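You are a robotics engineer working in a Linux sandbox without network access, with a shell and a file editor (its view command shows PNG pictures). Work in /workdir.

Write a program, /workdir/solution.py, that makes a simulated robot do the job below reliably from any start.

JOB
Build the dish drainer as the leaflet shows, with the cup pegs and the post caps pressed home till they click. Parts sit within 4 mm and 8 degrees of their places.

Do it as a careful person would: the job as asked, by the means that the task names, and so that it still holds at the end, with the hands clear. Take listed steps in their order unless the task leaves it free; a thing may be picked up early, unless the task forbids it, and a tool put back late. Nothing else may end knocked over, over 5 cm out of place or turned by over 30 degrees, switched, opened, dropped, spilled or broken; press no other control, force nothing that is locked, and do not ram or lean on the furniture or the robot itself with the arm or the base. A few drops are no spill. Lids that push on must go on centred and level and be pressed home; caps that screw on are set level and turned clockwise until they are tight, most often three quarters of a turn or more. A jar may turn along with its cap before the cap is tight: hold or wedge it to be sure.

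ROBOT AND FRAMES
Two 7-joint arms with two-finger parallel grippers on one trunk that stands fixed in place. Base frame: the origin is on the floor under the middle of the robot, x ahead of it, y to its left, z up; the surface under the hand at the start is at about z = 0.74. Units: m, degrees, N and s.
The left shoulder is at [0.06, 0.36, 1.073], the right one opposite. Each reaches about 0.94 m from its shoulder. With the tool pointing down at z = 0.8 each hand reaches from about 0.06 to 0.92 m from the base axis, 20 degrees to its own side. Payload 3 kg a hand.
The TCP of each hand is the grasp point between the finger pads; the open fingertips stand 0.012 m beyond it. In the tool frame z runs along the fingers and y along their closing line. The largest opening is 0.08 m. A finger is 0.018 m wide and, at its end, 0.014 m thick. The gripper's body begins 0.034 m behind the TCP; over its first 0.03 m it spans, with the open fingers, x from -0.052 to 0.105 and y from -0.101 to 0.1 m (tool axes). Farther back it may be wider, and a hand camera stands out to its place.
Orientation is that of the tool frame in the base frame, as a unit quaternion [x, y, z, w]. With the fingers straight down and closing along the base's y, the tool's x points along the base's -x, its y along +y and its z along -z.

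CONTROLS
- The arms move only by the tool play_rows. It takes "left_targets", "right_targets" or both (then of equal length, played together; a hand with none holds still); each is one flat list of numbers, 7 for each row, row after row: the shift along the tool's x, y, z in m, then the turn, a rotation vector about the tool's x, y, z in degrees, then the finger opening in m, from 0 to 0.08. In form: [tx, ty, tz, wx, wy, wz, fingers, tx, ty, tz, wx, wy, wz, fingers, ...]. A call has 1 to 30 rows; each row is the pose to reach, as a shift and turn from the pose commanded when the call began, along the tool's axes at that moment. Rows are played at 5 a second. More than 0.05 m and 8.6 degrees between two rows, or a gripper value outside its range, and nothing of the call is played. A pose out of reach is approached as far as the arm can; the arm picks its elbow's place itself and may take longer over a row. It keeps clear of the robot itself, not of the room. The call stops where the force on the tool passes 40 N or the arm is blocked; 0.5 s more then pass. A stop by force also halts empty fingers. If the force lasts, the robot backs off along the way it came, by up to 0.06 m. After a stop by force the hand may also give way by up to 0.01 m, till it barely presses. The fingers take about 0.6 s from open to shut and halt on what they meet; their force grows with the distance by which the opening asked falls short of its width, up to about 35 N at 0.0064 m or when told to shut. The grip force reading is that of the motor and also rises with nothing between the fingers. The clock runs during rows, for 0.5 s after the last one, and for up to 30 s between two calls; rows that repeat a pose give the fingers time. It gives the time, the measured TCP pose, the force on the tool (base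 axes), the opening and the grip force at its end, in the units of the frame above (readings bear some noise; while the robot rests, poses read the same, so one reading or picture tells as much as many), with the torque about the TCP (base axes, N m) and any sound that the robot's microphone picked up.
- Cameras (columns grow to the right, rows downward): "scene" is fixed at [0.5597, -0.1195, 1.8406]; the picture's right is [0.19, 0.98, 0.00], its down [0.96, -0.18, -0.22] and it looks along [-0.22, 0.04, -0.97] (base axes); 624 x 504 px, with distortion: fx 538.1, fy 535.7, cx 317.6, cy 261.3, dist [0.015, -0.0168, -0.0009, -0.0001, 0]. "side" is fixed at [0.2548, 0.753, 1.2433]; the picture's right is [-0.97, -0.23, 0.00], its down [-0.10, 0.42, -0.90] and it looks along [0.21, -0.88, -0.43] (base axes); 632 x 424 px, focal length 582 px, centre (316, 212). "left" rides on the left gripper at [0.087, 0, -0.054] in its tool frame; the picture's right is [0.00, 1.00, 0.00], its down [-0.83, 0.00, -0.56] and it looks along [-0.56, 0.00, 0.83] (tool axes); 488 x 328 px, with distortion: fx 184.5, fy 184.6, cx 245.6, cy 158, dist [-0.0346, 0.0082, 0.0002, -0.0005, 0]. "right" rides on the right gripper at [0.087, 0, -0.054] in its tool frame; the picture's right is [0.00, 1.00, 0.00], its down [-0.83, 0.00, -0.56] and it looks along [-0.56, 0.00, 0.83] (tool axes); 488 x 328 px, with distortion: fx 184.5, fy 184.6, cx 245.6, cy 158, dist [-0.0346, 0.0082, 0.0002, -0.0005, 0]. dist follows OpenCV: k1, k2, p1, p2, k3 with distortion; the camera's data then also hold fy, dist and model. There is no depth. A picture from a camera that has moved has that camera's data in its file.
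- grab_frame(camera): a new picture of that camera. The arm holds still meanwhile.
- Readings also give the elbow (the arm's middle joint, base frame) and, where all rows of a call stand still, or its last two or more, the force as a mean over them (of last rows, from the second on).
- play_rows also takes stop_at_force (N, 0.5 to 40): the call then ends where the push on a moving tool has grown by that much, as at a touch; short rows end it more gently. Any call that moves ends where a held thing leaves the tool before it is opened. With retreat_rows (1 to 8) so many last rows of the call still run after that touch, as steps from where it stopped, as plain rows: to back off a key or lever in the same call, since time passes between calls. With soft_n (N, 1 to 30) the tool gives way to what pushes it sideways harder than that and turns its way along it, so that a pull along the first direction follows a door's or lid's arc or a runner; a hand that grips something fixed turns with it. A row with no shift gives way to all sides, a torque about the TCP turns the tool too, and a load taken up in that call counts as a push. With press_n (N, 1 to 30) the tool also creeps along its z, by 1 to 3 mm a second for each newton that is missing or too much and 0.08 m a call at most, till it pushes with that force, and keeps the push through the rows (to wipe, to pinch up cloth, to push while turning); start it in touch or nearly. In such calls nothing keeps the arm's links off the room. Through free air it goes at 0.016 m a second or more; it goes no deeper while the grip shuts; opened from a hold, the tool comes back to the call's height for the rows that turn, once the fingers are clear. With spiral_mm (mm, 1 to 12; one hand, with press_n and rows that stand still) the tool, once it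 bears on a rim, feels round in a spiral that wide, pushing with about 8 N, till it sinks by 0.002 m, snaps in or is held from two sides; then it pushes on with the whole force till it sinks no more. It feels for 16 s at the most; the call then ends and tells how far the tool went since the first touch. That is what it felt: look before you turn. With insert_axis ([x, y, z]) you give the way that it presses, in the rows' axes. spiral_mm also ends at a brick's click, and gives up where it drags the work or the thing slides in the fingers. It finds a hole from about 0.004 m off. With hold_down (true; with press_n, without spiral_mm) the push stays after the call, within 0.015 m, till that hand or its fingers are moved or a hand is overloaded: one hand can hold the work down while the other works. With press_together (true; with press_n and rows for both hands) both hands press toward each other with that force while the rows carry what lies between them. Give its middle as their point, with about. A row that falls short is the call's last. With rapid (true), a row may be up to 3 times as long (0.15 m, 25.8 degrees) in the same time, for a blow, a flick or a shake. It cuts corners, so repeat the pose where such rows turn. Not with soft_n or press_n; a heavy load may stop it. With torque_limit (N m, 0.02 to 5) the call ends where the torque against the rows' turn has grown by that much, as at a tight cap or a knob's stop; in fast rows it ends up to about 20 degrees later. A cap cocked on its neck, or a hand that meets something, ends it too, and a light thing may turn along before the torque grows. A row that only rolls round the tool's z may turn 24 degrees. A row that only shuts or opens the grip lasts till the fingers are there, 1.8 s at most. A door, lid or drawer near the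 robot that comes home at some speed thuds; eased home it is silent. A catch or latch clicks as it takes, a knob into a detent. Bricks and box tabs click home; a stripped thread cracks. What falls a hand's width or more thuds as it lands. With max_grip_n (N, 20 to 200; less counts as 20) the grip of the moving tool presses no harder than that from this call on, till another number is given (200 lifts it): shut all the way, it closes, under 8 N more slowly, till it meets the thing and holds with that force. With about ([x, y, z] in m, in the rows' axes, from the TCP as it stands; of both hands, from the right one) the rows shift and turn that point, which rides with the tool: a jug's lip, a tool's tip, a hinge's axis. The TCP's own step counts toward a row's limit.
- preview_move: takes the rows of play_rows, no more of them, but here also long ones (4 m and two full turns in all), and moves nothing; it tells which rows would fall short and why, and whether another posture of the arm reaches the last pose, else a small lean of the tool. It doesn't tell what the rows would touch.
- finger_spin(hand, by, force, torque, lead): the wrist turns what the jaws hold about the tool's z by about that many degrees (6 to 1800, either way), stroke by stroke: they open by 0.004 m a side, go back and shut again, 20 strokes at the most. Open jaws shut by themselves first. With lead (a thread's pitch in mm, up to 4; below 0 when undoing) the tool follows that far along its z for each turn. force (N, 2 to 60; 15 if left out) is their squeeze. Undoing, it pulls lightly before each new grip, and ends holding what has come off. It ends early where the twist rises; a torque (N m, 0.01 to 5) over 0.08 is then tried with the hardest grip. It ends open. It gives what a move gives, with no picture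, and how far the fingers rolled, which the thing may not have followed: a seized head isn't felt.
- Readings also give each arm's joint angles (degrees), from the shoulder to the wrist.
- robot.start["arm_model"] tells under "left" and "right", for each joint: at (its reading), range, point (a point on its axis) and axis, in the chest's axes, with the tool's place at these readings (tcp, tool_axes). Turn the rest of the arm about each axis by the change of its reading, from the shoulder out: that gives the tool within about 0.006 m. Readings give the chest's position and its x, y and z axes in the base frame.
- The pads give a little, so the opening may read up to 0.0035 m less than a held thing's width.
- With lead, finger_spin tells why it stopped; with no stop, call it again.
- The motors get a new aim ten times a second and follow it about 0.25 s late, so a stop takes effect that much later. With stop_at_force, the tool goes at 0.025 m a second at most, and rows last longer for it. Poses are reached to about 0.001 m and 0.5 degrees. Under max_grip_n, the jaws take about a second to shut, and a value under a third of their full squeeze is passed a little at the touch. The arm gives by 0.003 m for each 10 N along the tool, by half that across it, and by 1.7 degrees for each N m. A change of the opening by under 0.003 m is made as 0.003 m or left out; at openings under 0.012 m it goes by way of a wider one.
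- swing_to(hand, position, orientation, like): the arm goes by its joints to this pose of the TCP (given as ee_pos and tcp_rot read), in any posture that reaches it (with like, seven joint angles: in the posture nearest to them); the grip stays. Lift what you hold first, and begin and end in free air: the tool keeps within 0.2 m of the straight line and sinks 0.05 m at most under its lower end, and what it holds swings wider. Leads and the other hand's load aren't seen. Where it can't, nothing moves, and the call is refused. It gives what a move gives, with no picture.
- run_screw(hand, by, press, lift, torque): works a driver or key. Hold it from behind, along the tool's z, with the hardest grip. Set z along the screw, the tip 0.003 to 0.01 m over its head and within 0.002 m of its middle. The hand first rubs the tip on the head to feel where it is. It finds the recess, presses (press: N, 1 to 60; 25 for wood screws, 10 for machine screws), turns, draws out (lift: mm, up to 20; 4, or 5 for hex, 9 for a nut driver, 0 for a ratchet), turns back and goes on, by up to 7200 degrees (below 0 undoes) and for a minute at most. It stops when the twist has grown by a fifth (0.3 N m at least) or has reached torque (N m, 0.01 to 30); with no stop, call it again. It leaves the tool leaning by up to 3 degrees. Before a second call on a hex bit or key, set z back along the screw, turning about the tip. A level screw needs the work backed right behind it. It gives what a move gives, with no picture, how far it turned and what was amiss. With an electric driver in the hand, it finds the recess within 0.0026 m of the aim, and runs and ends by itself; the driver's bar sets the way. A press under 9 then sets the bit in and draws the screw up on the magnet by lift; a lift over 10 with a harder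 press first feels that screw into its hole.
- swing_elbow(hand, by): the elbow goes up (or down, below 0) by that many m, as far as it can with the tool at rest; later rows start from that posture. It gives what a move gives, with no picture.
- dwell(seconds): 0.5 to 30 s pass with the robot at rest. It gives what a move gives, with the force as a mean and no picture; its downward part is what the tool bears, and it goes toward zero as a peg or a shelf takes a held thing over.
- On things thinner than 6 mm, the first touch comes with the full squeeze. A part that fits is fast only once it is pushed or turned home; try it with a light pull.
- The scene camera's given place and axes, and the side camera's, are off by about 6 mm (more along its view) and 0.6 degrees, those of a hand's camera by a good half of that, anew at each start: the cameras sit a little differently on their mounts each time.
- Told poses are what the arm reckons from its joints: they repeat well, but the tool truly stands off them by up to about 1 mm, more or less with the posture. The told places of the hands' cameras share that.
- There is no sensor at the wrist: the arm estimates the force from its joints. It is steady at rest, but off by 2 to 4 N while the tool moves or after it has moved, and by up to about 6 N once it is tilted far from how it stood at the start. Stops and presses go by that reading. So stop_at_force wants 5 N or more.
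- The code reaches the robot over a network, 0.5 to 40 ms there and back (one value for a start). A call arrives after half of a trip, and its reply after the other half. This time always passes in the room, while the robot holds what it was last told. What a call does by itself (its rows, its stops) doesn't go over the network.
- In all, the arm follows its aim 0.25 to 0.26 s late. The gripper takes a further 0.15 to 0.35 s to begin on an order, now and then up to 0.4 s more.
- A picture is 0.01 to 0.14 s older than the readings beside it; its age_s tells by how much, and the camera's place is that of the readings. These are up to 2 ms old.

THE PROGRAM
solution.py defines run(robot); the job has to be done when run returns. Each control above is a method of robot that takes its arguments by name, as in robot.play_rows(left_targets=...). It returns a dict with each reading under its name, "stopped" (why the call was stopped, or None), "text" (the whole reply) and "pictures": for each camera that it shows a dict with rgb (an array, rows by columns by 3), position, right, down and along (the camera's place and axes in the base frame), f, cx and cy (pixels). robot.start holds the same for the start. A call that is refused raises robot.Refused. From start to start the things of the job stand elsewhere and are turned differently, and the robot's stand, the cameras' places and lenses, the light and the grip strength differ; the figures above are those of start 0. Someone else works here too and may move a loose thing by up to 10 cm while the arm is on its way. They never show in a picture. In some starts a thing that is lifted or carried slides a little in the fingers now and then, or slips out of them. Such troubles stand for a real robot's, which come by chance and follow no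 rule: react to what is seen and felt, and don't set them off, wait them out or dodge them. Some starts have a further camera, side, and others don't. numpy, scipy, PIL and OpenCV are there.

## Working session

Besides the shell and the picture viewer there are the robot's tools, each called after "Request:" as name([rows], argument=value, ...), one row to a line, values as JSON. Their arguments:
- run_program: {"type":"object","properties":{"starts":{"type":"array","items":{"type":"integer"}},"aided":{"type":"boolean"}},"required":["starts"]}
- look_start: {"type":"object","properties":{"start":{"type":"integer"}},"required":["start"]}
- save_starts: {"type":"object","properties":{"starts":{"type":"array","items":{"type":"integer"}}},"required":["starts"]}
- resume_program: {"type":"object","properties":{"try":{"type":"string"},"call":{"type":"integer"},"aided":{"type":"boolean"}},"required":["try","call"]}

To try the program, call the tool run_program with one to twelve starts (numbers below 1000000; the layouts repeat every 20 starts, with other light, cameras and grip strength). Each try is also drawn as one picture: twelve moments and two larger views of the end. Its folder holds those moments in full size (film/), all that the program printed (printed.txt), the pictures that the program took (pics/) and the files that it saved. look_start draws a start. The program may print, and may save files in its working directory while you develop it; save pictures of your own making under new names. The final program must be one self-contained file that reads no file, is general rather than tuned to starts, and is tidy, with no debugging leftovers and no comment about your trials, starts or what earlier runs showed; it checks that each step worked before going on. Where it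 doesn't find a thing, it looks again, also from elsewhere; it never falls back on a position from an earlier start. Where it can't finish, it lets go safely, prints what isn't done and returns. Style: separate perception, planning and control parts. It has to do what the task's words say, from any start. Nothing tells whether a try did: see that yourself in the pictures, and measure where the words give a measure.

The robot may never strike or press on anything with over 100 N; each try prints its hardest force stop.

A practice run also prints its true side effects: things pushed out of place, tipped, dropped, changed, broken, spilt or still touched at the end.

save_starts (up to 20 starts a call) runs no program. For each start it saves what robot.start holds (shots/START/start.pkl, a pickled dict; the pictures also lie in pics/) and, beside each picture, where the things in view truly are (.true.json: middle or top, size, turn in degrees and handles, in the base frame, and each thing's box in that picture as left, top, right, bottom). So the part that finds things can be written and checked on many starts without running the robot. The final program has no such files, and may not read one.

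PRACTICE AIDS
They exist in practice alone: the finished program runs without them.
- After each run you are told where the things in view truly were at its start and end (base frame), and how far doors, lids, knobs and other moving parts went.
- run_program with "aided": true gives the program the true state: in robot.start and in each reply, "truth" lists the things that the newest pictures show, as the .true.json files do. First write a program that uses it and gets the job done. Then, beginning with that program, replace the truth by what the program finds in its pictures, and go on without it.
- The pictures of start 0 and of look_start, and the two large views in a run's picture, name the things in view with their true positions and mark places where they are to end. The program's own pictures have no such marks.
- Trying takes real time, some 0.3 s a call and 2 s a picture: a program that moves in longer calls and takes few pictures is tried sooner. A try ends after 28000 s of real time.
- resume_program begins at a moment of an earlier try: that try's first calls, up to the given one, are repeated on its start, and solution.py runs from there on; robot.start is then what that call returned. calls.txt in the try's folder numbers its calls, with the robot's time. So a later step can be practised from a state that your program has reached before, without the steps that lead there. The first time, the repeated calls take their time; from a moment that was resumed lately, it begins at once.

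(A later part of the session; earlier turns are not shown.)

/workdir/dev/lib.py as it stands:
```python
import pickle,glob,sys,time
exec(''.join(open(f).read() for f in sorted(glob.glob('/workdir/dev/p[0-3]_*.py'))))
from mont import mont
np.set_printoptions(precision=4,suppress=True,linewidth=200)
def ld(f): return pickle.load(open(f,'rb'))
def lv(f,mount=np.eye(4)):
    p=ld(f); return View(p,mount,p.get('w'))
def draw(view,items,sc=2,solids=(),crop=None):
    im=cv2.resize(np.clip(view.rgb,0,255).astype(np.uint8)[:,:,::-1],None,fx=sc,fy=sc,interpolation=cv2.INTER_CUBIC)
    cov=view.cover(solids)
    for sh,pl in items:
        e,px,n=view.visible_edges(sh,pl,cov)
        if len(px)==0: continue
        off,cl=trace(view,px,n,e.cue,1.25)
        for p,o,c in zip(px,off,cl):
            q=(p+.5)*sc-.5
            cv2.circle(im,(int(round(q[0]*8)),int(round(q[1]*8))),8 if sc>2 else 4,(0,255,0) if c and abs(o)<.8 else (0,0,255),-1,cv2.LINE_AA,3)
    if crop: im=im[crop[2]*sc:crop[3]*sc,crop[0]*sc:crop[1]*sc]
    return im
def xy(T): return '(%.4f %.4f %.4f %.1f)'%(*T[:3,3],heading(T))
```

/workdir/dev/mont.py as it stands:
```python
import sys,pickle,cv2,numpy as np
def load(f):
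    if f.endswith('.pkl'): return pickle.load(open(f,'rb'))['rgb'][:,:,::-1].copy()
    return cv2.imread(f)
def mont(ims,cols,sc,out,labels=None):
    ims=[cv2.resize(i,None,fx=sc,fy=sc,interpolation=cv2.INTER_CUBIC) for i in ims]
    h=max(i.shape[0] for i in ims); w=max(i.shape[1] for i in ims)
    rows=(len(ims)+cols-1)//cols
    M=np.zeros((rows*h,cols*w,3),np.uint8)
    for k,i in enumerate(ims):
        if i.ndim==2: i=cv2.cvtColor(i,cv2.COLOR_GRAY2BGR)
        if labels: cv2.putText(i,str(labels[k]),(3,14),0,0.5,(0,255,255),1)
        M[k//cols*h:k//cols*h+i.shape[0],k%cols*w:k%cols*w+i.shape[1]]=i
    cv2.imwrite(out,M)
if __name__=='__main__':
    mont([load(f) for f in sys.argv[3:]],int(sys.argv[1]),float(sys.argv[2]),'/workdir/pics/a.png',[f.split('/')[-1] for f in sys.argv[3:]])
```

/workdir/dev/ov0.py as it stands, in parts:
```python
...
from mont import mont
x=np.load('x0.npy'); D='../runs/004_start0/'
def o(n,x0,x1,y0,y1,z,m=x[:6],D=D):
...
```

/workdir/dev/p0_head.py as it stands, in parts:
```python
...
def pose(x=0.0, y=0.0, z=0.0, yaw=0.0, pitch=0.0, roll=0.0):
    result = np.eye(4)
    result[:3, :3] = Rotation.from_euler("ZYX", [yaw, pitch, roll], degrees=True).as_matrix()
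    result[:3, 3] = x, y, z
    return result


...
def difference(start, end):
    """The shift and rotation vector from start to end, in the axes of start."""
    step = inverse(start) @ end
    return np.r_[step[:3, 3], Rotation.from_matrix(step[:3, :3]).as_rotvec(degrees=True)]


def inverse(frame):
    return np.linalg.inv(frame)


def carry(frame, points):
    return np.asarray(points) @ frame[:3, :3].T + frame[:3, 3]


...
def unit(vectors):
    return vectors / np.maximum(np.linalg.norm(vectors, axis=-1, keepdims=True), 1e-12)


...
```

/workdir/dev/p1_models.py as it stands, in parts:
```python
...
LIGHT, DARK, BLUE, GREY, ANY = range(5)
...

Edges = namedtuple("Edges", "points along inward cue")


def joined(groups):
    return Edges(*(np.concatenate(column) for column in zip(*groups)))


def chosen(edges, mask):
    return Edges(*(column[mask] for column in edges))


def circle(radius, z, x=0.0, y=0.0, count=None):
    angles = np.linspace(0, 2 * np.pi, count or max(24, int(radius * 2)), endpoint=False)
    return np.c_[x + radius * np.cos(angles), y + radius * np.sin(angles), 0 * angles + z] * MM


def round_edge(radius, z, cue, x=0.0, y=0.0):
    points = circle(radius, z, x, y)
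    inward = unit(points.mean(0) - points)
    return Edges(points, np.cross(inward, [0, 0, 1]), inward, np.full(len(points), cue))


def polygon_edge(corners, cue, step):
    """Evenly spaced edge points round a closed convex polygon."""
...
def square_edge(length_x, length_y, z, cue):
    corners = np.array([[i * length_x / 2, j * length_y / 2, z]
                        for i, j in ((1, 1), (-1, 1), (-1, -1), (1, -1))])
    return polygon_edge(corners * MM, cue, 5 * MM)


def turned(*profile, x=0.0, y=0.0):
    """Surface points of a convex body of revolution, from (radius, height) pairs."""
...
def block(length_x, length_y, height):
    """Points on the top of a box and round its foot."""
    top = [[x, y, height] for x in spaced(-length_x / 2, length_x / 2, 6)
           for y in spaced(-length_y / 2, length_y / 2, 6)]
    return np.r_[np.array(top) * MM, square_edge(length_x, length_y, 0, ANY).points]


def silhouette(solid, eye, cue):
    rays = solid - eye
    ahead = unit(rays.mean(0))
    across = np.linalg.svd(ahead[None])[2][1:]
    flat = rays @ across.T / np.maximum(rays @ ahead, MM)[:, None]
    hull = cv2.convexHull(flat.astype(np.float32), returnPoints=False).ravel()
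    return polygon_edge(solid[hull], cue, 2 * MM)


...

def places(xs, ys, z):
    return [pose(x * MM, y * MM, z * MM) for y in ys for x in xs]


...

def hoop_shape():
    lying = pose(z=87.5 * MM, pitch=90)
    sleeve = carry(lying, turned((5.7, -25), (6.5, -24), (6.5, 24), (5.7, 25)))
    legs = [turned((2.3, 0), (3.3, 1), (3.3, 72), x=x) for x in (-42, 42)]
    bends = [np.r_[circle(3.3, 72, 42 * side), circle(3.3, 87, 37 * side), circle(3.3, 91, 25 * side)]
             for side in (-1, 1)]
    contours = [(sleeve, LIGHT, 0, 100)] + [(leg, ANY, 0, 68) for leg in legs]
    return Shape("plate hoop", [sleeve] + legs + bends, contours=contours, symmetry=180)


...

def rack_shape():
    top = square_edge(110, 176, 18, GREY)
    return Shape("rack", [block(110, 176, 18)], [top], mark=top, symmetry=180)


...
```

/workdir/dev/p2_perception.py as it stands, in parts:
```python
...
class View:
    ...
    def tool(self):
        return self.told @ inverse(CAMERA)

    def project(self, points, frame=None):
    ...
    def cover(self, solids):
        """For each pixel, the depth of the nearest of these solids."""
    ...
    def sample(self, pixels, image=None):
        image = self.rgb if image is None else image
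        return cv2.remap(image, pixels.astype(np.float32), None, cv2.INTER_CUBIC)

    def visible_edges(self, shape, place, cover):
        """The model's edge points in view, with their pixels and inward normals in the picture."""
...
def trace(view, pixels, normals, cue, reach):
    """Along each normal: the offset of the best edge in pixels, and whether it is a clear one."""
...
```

```bash
cd /workdir/dev; cat > t4.py <<'E'
from lib import *
cal=ld('cal.pkl'); D='../runs/005_start0/'
ims=[];lab=[]
for nm,sh,s,g in (('hoop',HOOP,'r',pose(.516,-.351,.744)),('pot',POT,'r',pose(.367,-.387,.74)),('peg',PEG,'l',pose(.466,.131,.744)),('post',POST,'l',pose(.536,.131,.744)),('cap',CAP,'l',pose(.371,.180,.74)),('rail0',RAIL,'r',pose(.338,-.111,.74,-1))):
    m=cal[0,s][0]
    v=lv(D+nm+'_pre.pkl',m); f=fit([v],sh,g,radius=.006); 
    v2=lv(D+nm+'_at.pkl',m); f2=fit([v2],sh,f.pose,radius=.003)
    v3=lv(D+nm+'_grip.pkl',m); v4=lv(D+nm+'_held.pkl',m)
    f3=fit([v3],sh,f2.pose)
    g4=v4.tool@inverse(v3.tool)@f3.pose
    f4=fit([v4],sh,g4,np.array([.002,.0003,.003,.1,2,.3]))
    print(nm,xy(v.tool),*[xy(k.pose)+'%.2f %d'%k[1:] for k in(f,f2,f3)],np.round(difference(g4,f4.pose)*[1e3,1e3,1e3,1,1,1],2),'%.2f %d'%f4[1:])
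    ims+=[draw(v,[(sh,f.pose)],3,crop=(145,345,60,328)),draw(v4,[(sh,f4.pose)],3,crop=(145,345,60,328))]
mont(ims,6,.55,'../pics/a.png')
E
python3 t4.py
```

```text
hoop (0.5143 -0.3514 0.8732 179.8) (0.5152 -0.3510 0.7440 -0.0)0.58 213 (0.5158 -0.3507 0.7440 0.2)0.63 213 (0.5154 -0.3511 0.7440 -0.2)0.57 164 [ 5.86 -0.32 -5.87  0.01 -0.45 -0.15] 0.59 164
pot (0.3651 -0.3865 0.8645 180.0) (0.3649 -0.3866 0.7400 -0.0)0.80 172 (0.3645 -0.3865 0.7400 0.0)0.75 172 (0.3646 -0.3864 0.7400 0.0)0.76 127 [ 2.06 -0.09 -0.76  0.01 -0.33  0.  ] 0.83 133
peg (0.4657 0.1314 0.8684 -179.9) (0.4670 0.1302 0.7440 0.0)0.85 110 (0.4690 0.1301 0.7440 0.0)0.81 110 (0.4691 0.1304 0.7440 0.0)0.77 74 [-1.93  0.21  4.03 -0.04 -3.13 -0.01] 0.81 74
post (0.5365 0.1304 0.8854 179.9) (0.5381 0.1306 0.7440 0.0)0.84 152 (0.5383 0.1299 0.7440 0.0)0.61 144 (0.5376 0.1303 0.7440 0.0)0.66 116 [-0.43 -0.16 -0.99 -0.11  1.58  0.03] 0.74 121
cap (0.3704 0.1782 0.7960 179.8) (0.3718 0.1791 0.7400 -0.0)0.79 52 (0.3721 0.1792 0.7400 -0.0)0.70 53 (0.3723 0.1791 0.7400 -0.0)0.62 26 [-1.54  0.06  1.68  0.   -0.92 -0.  ] 1.00 24
rail0 (0.3366 -0.1108 0.7944 -91.3) (0.3366 -0.1128 0.7400 -0.9)1.00 136 (0.3365 -0.1152 0.7400 -0.9)1.00 78 (0.3362 -0.1152 0.7400 -1.0)0.93 60 [ 0.03  0.   -0.93  0.03  0.02 -0.01] 1.00 61
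```

View /workdir/pics/a.png

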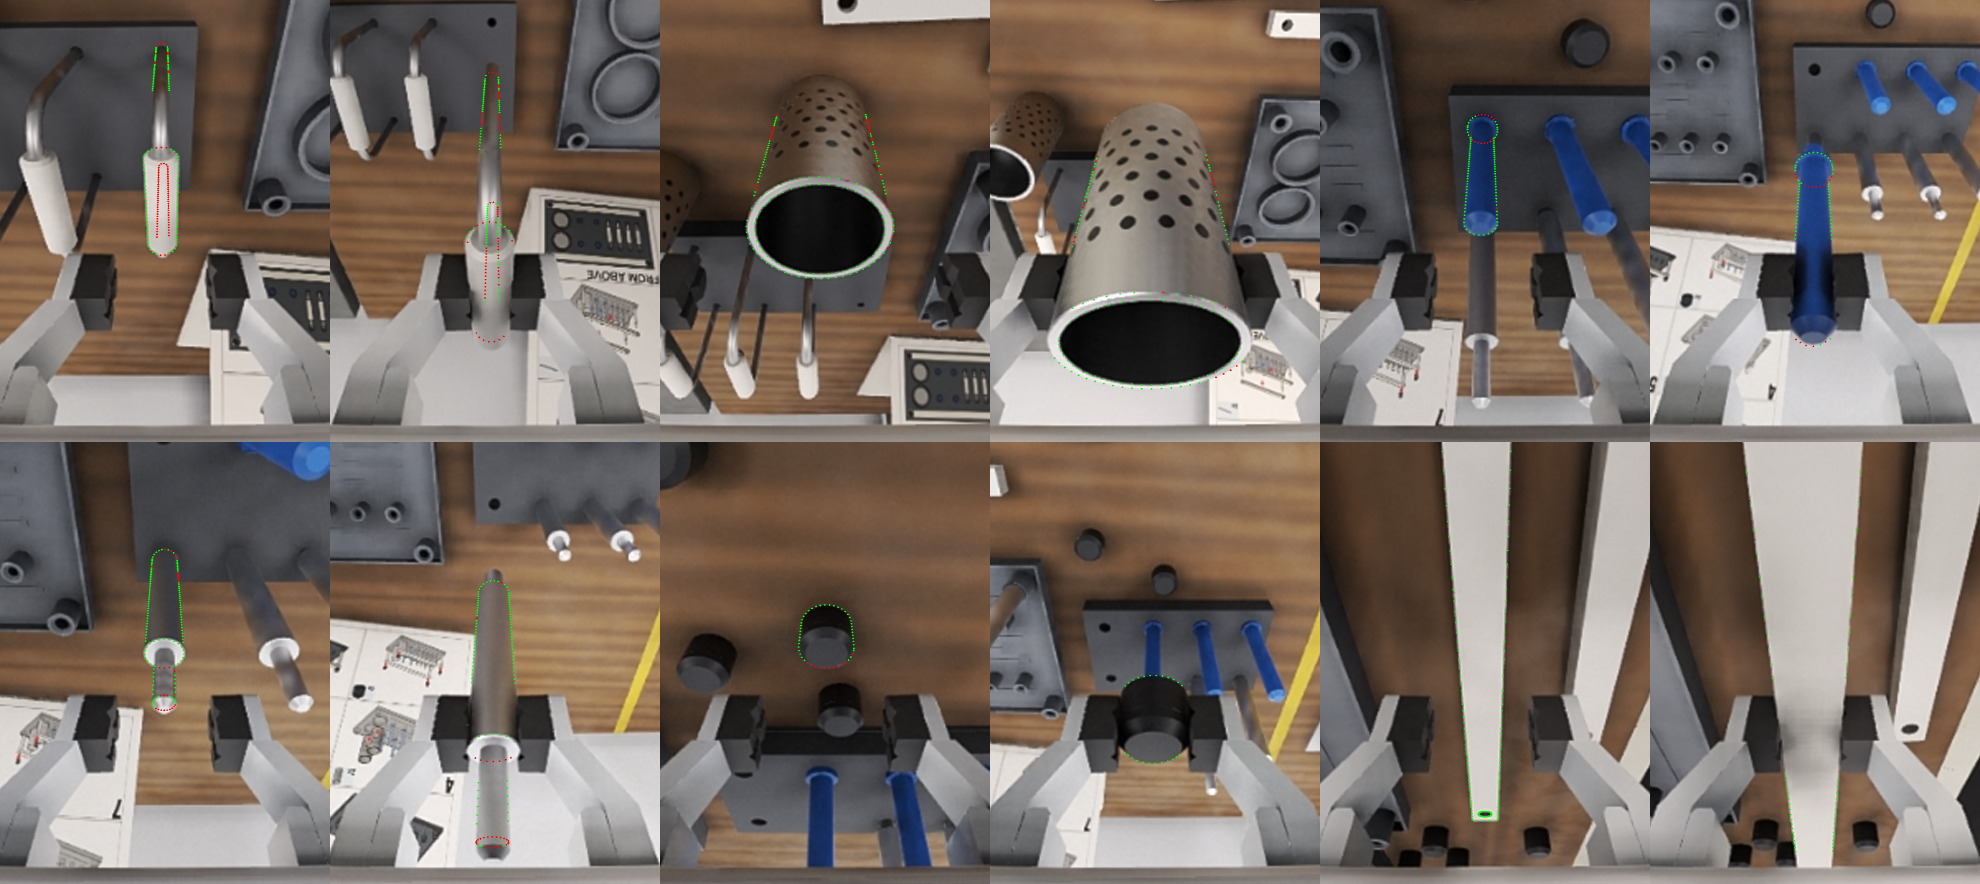

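```bash
cd /workdir/dev; cat > t5.py <<'E'
from lib import *
cal=ld('cal.pkl')
def slab(v,o,ax,u,z,res=.1):
    us,zs=np.arange(*u,res),np.arange(z[1],z[0],-res)
    P=o+(us[None,:,None]*np.array(ax)+zs[:,None,None]*np.array([0,0,1]))*MM
    im=np.clip(v.sample(v.project(P)),0,255).astype(np.uint8)[:,:,::-1].copy()
    for k in range(int(np.ceil(z[0]/5))*5,z[1],5):
        r=int((z[1]-k)/res); cv2.line(im,(0,r),(12,r),(0,255,255)); cv2.putText(im,str(k),(14,r+4),0,.35,(0,255,255))
    for k in range(int(np.ceil(u[0]/5))*5,u[1],5):
        c=int((k-u[0])/res); cv2.line(im,(c,0),(c,10),(0,255,255))
    return im
if __name__=='__main__':
    import os
    print(sorted(os.listdir('../runs/004_start0')))
    fs=[f'../runs/004_start0/r{i}.pkl' for i in range(17)]+[f'../runs/004_start0/l{i}.pkl' for i in range(6)]
    mont([ld(f)['rgb'][:,:,::-1].copy() for f in fs],6,.66,'../pics/a.png',[f[-7:-4] for f in fs])
E
python3 t5.py
```

```text
['calls.txt', 'film', 'film.png', 'l0.pkl', 'l1.pkl', 'l2.pkl', 'l3.pkl', 'l4.pkl', 'l5.pkl', 'pics', 'printed.txt', 'r0.pkl', 'r1.pkl', 'r10.pkl', 'r11.pkl', 'r12.pkl', 'r13.pkl', 'r14.pkl', 'r15.pkl', 'r16.pkl', 'r2.pkl', 'r3.pkl', 'r4.pkl', 'r5.pkl', 'r6.pkl', 'r7.pkl', 'r8.pkl', 'r9.pkl', 'scene.pkl', 'solution.py']
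```

View /workdir/pics/a.png

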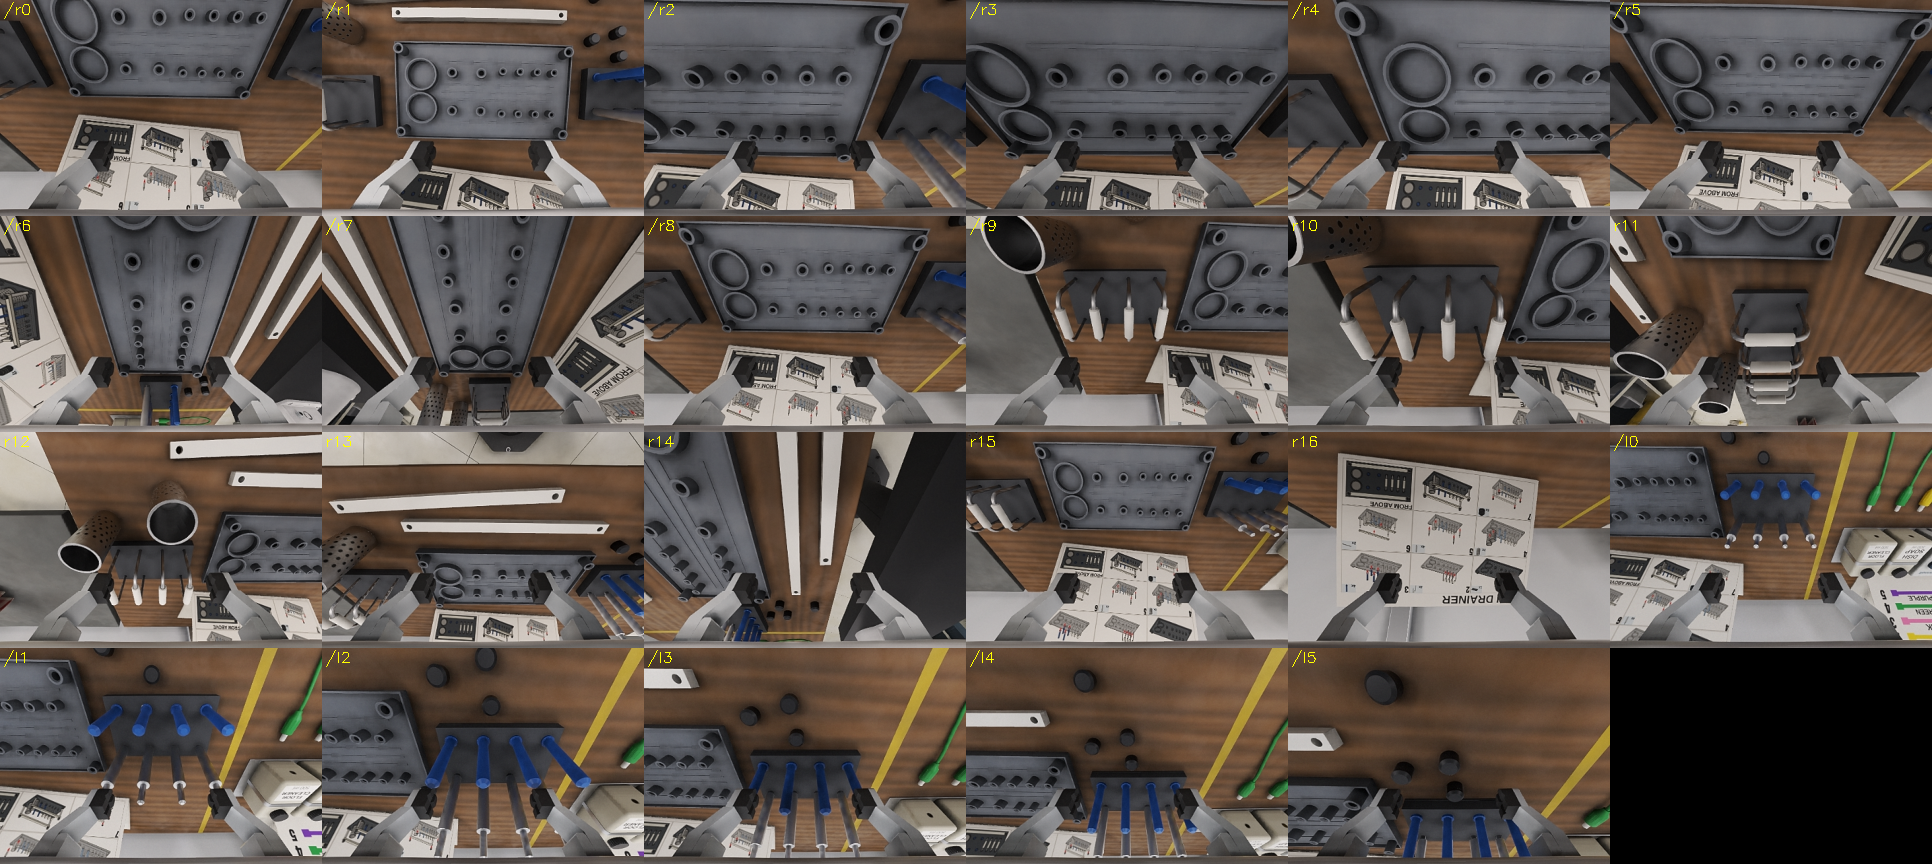

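```bash
cd /workdir/dev; cat > t6.py <<'E'
from t5 import *
L,R=cal[0,'l'][0],cal[0,'r'][0]; D='../runs/005_start0/'; E='../runs/004_start0/'
def crop(f,box,sc):
    im=ld(f)['rgb'][:,:,::-1]; im=(255*(im/255.)**.7).astype(np.uint8)
    return cv2.resize(im[box[2]:box[3],box[0]:box[1]],None,fx=sc,fy=sc,interpolation=cv2.INTER_CUBIC)
a=slab(lv(E+'r11.pkl',R),np.array([.5152,-.351,.7433]),(1,0,0),(-52,52),(0,100),.16)
ims=[a,crop(D+'peg_at.pkl',(205,285,110,290),3.6),crop(D+'peg_held.pkl',(205,285,110,290),3.6),crop(D+'post_at.pkl',(205,285,130,328),3.3),crop(D+'post_held.pkl',(205,285,110,328),3)]
b=[crop(D+'cap_at.pkl',(195,295,180,280),6),crop(D+'hoop_held.pkl',(205,285,70,290),2.8),crop(D+'hoop_in.pkl',(205,285,70,290),2.8),crop(D+'peg_pre.pkl',(215,275,120,220),6),crop(D+'post_pre.pkl',(215,275,160,240),5)]
def row(l): h=max(i.shape[0] for i in l); return np.hstack([np.pad(i,((0,h-i.shape[0]),(0,4),(0,0))) for i in l])
mont([row(ims),row(b)],1,1,'../pics/a.png')
E
python3 t6.py
```

```text
(no output)
```

View /workdir/pics/a.png

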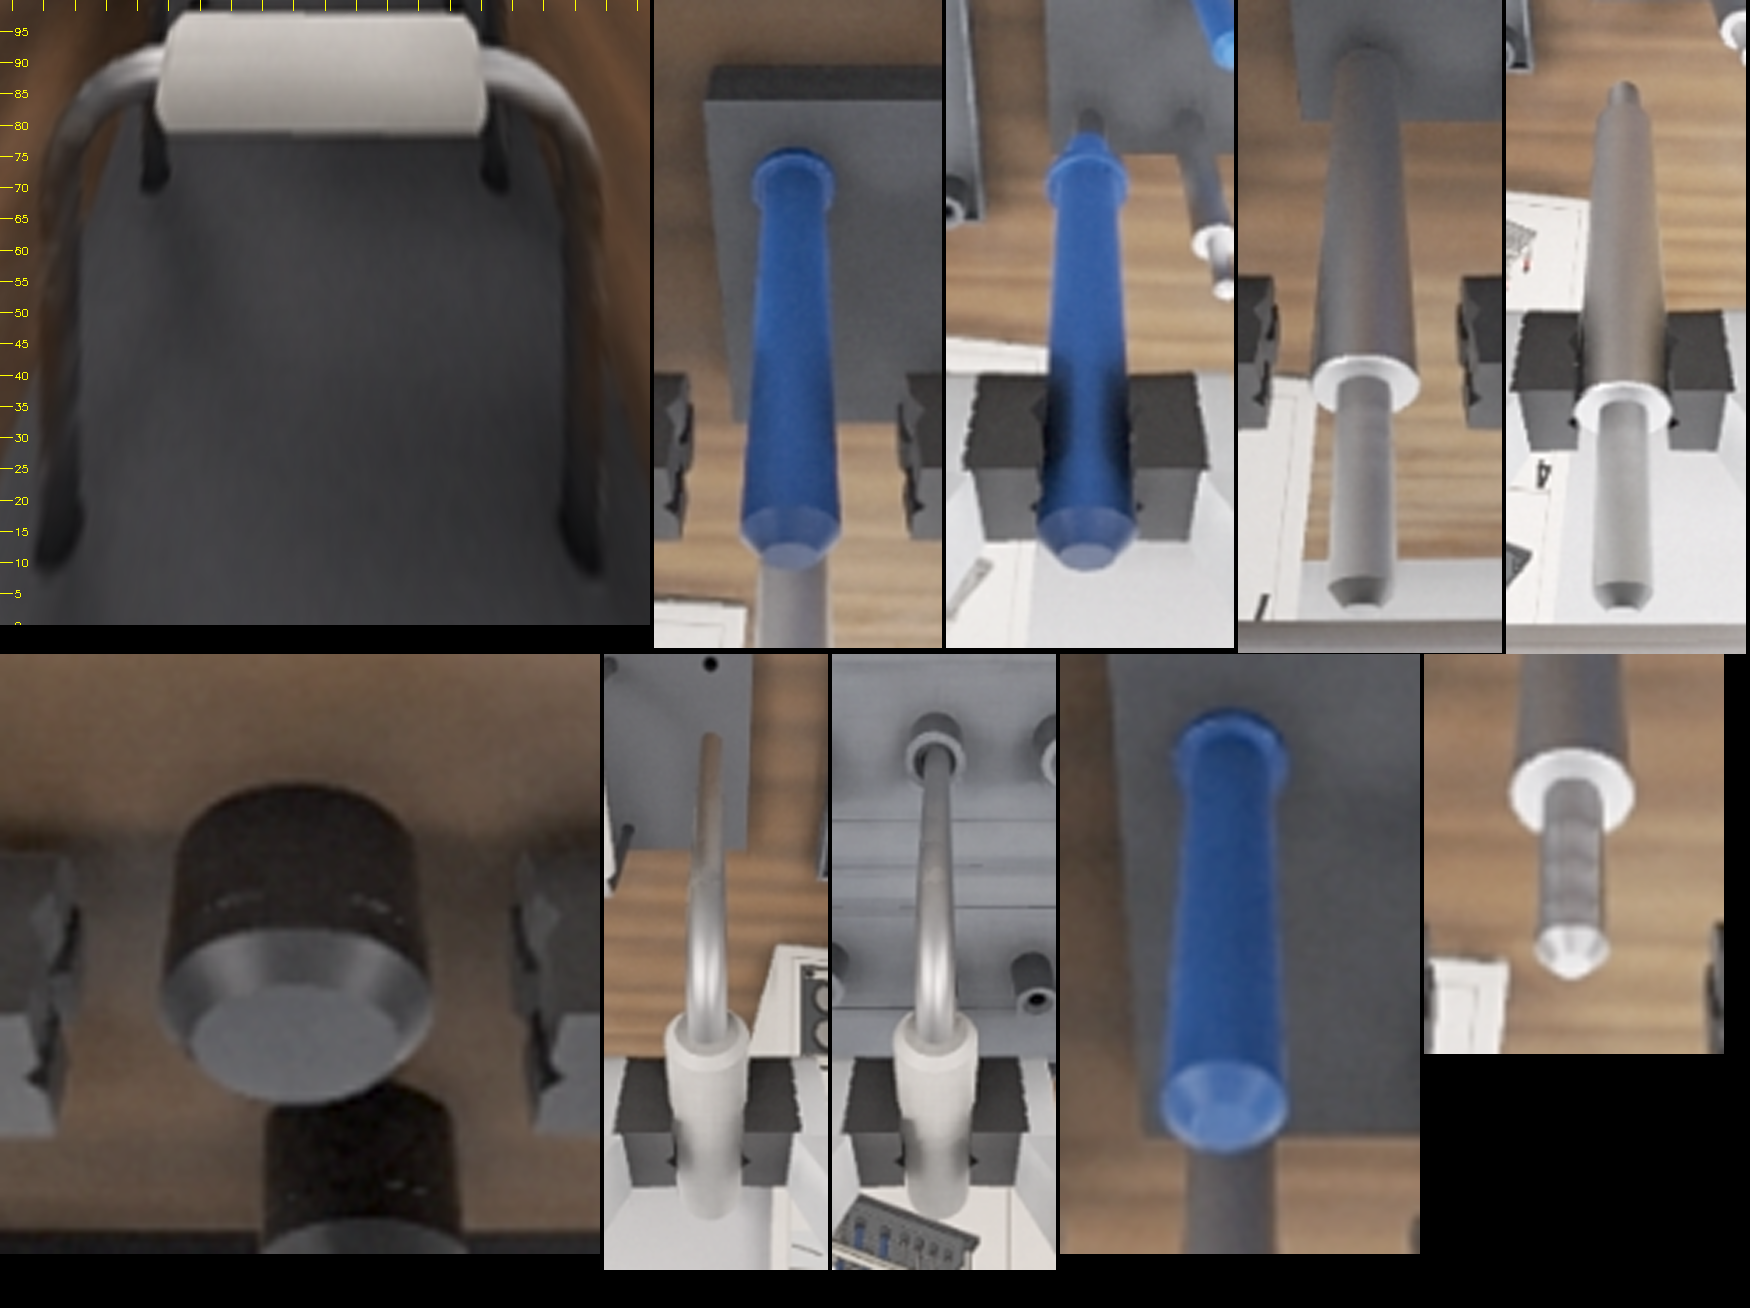

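```bash
cd /workdir/dev; python3 - <<'E'
s=open('p1_models.py').read()
a=s.index('def silhouette('); b=s.index('def places(')
s=s[:a]+'''def silhouette(solid, eye):
    """The points of a convex solid that make its outline as seen from the eye, in order."""
    rays = solid - eye
    ahead = unit(rays.mean(0))
    across = np.linalg.svd(ahead[None])[2][1:]
    flat = rays @ across.T / np.maximum(rays @ ahead, MM)[:, None]
    return solid[cv2.convexHull(flat.astype(np.float32), returnPoints=False).ravel()]


def within(outline, eye, points):
    sides = (points - eye) @ np.cross(outline - eye, np.roll(outline, -1, 0) - eye).T
    return (sides > 0).all(1) | (sides < 0).all(1)


class Shape:
    """Convex solids, for clearance and occlusion, and the edges that a camera sees of them.

    Layers run from the top down, and a contour hides what lies behind it in later layers.
    The mark is a flat outline, as seen from above, by which the thing is searched for.
    """

    def __init__(self, name, solids, layers, mark=None, symmetry=0):
        self.name, self.solids, self.layers, self.mark, self.symmetry = name, solids, layers, mark, symmetry
        self.cloud = np.concatenate(solids)
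        self.height = self.cloud[:, 2].max()

    def edges(self, eye):
        groups, screens = [], []
        for layer in self.layers:
            edges, own = layer, []
            if isinstance(layer, Contour):
                own = [silhouette(layer.solid, eye)]
                edges = polygon_edge(own[0], layer.cue, layer.step * MM)
                heights = edges.points[:, 2] / MM
                edges = chosen(edges, (heights >= layer.lowest) & (heights <= layer.highest))
            for screen in screens:
                edges = chosen(edges, ~within(screen, eye, edges.points))
            groups.append(edges)
            screens += own
        return joined(groups)


'''+s[b:]
s=s.replace('Edges = namedtuple("Edges", "points along inward cue")','Edges = namedtuple("Edges", "points along inward cue")\nContour = namedtuple("Contour", "solid cue lowest highest step", defaults=(-1, 1000, 2))')
a=s.index('def hoop_shape('); b=s.index('def rack_shape(')
s=s[:a]+'''def hoop_shape(L=26,r=6.5,z=87.5,c=1.2,w=3.3):
    sleeve = carry(pose(z=z * MM, pitch=90), turned((r-c, -L), (r, c-L), (r, L-c), (r-c, L)))
    legs = [turned((2.3, 0), (w, 1), (w, 70), x=x) for x in (-42, 42)]
    bends = [np.r_[circle(3.3, 70, 42 * side), circle(3.3, 84, 38 * side), circle(3.3, 91, 27 * side)]
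             for side in (-1, 1)]
    layers = [Contour(sleeve, LIGHT, step=1.5)] + [Contour(leg, ANY, 0, 66, 4) for leg in legs]
    return Shape("plate hoop", [sleeve] + legs + bends, layers, symmetry=180)


def peg_shape(r=6.5,z1=92,r2=3.5,h=96,rc=9,c0=14,c1=17):
    stem, collar = turned((r, c1), (r, z1), (r2, h)), turned((rc, c0), (rc, c1))
    return Shape("cup peg", [stem, collar, turned((4, 0), (4, 14))],
                 [Contour(stem, BLUE, 26), Contour(collar, BLUE)])


def post_shape(r=8,zs=104,rp=4,z1=128,r2=2.2,h=130,zb=19):
    shaft, pin = turned((r, zb), (r, zs)), turned((rp, zs), (rp, z1), (r2, h))
    layers = [Contour(pin, LIGHT, z1-.5, step=1), Contour(pin, ANY, 112, 125), round_edge(r, zs, LIGHT),
              Contour(shaft, ANY, 0, 98, 4)]
    return Shape("corner post", [shaft, pin, turned((4, 0), (4, 19))], layers)


def pot_shape(r=27,ri=24,h=100):
    wall = turned((r, 0), (r, h))
    rim = [round_edge(r, h, LIGHT), round_edge(ri, h, DARK)]
    return Shape("cutlery pot", [wall], rim + [Contour(wall, ANY, -1, 90, 4)], mark=joined(rim))


def rail_shape(w=19,L=354,h=14,r=4.8,y0=165):
    bar = block(w, L, h)
    holes = [round_edge(r, h, DARK, y=y) for y in (-y0, y0)]
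    return Shape("side rail", [bar], holes + [Contour(bar, LIGHT, step=5)],
                 mark=square_edge(19, 354, 14, LIGHT), symmetry=180)


def cap_shape(r=11.5,z1=15,r2=8.5,h=18):
    body = turned((r, 0), (r, z1), (r2, h))
    return Shape("post cap", [body], [Contour(body, DARK, -1, z1-.5, 1), Contour(body,ANY,0,-1)][:1]+[Contour(body, DARK, z1-.5, 100, 1)][:0], mark=round_edge(12.5, 10, DARK))


'''+s[b:]
s=s.replace('[Contour(body, DARK, -1, z1-.5, 1), Contour(body,ANY,0,-1)][:1]+[Contour(body, DARK, z1-.5, 100, 1)][:0]','[Contour(body, DARK, step=1.5)]')
s=s.replace('[Contour(pin, LIGHT, z1-.5, step=1), Contour(pin, ANY, 112, 125), round','[Contour(pin, ANY, 112, step=1), round')
open('p1_models.py','w').write(s)
E
cat > t7.py <<'E'
from lib import *
import inspect
from scipy.optimize import minimize
cal=ld('cal.pkl'); L,R=cal[0,'l'][0],cal[0,'r'][0]; D='../runs/005_start0/'; E='../runs/004_start0/'
def V(m,*n): return [lv((E if len(k)<4 else D)+k+'.pkl',m) for k in n]
cases={'hoop':(hoop_shape,V(R,'hoop_pre','hoop_at','r9','r10','r11'),(.5152,-.351,.7433)),
'peg':(peg_shape,V(L,'peg_pre','peg_at','l0','l1','l2','l3'),(.466,.1305,.7453)),
'post':(post_shape,V(L,'post_pre','post_at','l0','l1','l2'),(.5365,.1305,.7453)),
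'pot':(pot_shape,V(R,'pot_pre','pot_at','r12')+[lv('../runs/006_start0/rs0.pkl',R)],(.3655,-.3865,.7393)),
'cap':(cap_shape,V(L,'cap_pre','cap_at','l3','l4','l5'),(.371,.1795,.7413))}
for nm in sys.argv[1:]:
    mk,vs,p0=cases[nm]; par={k:v.default for k,v in inspect.signature(mk).parameters.items()}
    cov=[v.cover(()) for v in vs]
    def offs(x):
        sh=mk(*x[3:]); pl=pose(*(np.array(p0)+x[:3]*MM)); o=[]
        for v,c in zip(vs,cov):
            e,px,n=v.visible_edges(sh,pl,c); f,cl=trace(v,px,n,e.cue,2.); o.append(np.where(cl,f,2))
        return o
    x0=np.r_[0,0,0,list(par.values())].astype(float)
    cost=lambda x:np.mean([np.log(1+(o/.4)**2).mean() for o in offs(x)])+.01*x[2]**2+.0005*((x-x0)**2).sum()
    r=minimize(cost,x0,method='Nelder-Mead',options=dict(initial_simplex=np.vstack([x0,x0+np.eye(len(x0))*.7]),maxfev=900))
    print(nm,round(cost(x0),3),round(r.fun,3),np.round(r.x[:3],2),dict(zip(par,np.round(r.x[3:],2).tolist())),[round(float((abs(o)<.6).mean()),2) for o in offs(r.x)])
E
python3 t7.py hoop peg post & python3 t7.py pot cap; wait
```

```text
pot 0.884 0.715 [-0.18 -0.24 -0.1 ] {'r': 26.86, 'ri': 24.02, 'h': 100.27} [0.79, 0.78, 0.82, 0.83]
cap 1.109 0.859 [ 0.12 -0.28 -0.4 ] {'r': 11.52, 'z1': 15.66, 'r2': 8.78, 'h': 17.83} [0.71, 0.64, 0.9, 0.97, 0.62]
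hoop 1.443 0.886 [-0.57  0.15  0.71] {'L': 25.25, 'r': 6.45, 'z': 88.3, 'c': 1.84, 'w': 2.94} [0.82, 0.72, 0.42, 0.81, 0.79]
peg 0.946 0.444 [ 0.01 -0.28  1.09] {'r': 6.52, 'z1': 92.0, 'r2': 3.57, 'h': 95.57, 'rc': 8.72, 'c0': 16.04, 'c1': 17.13} [0.94, 0.96, 0.88, 0.92, 0.98, 0.85]
post 1.308 0.959 [-0.61 -0.28  0.35] {'r': 7.85, 'zs': 104.28, 'rp': 3.51, 'z1': 128.31, 'r2': 2.33, 'h': 130.46, 'zb': 19.48} [0.67, 0.63, 0.73, 0.69, 0.69]
```

```bash
cd /workdir/dev; cat > t8.py <<'E'
from lib import *
import inspect
from scipy.optimize import minimize
cal=ld('cal.pkl')
VS=[(lv(f'../runs/006_start{i}/{s}c{k}.pkl',cal[i,s][0]),cal[i,s][1]) for i in(0,5,9) for s in 'r' for k in range(5)]
cov=[v.cover(()) for v,_ in VS]
for cue,x0 in((ANY,[200,364,15]),(LIGHT,[200,364,15]),(GREY,[200,364,15]),(DARK,[195,359,15])):
    def offs(x):
        sh=Shape('a',[block(10,10,1)],[square_edge(*x,cue)]); o=[]
        for (v,pl),c in zip(VS,cov):
            e,px,n=v.visible_edges(sh,pl,c); f,cl=trace(v,px,n,e.cue,1.5); o.append(np.where(cl,f,2))
        return np.concatenate(o)
    cost=lambda x:np.log(1+(offs(x)/.4)**2).mean()
    x0=np.array(x0,float)
    r=minimize(cost,x0,method='Nelder-Mead',options=dict(initial_simplex=np.vstack([x0,x0+np.eye(3)*1.5]),maxfev=150))
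    print(cue,round(cost(x0),2),round(r.fun,2),r.x.round(2),(abs(offs(r.x))<.6).mean())
v=VS[1][0]
mont([draw(VS[0][0],[],6,crop=(100,240,60,140)),draw(VS[4][0],[],6,crop=(340,480,130,210))],2,1,'../pics/a.png')
E
python3 t8.py
```

```text
4 1.43 0.5 [200.17 363.94  16.27] 0.8583802511909918
0 1.26 0.42 [200.22 364.32  16.07] 0.9063719115734721
3 0.94 0.38 [199.92 364.28  15.87] 0.9239083441418072
1 1.22 0.37 [195.74 360.36  15.61] 0.9298474945533769
```

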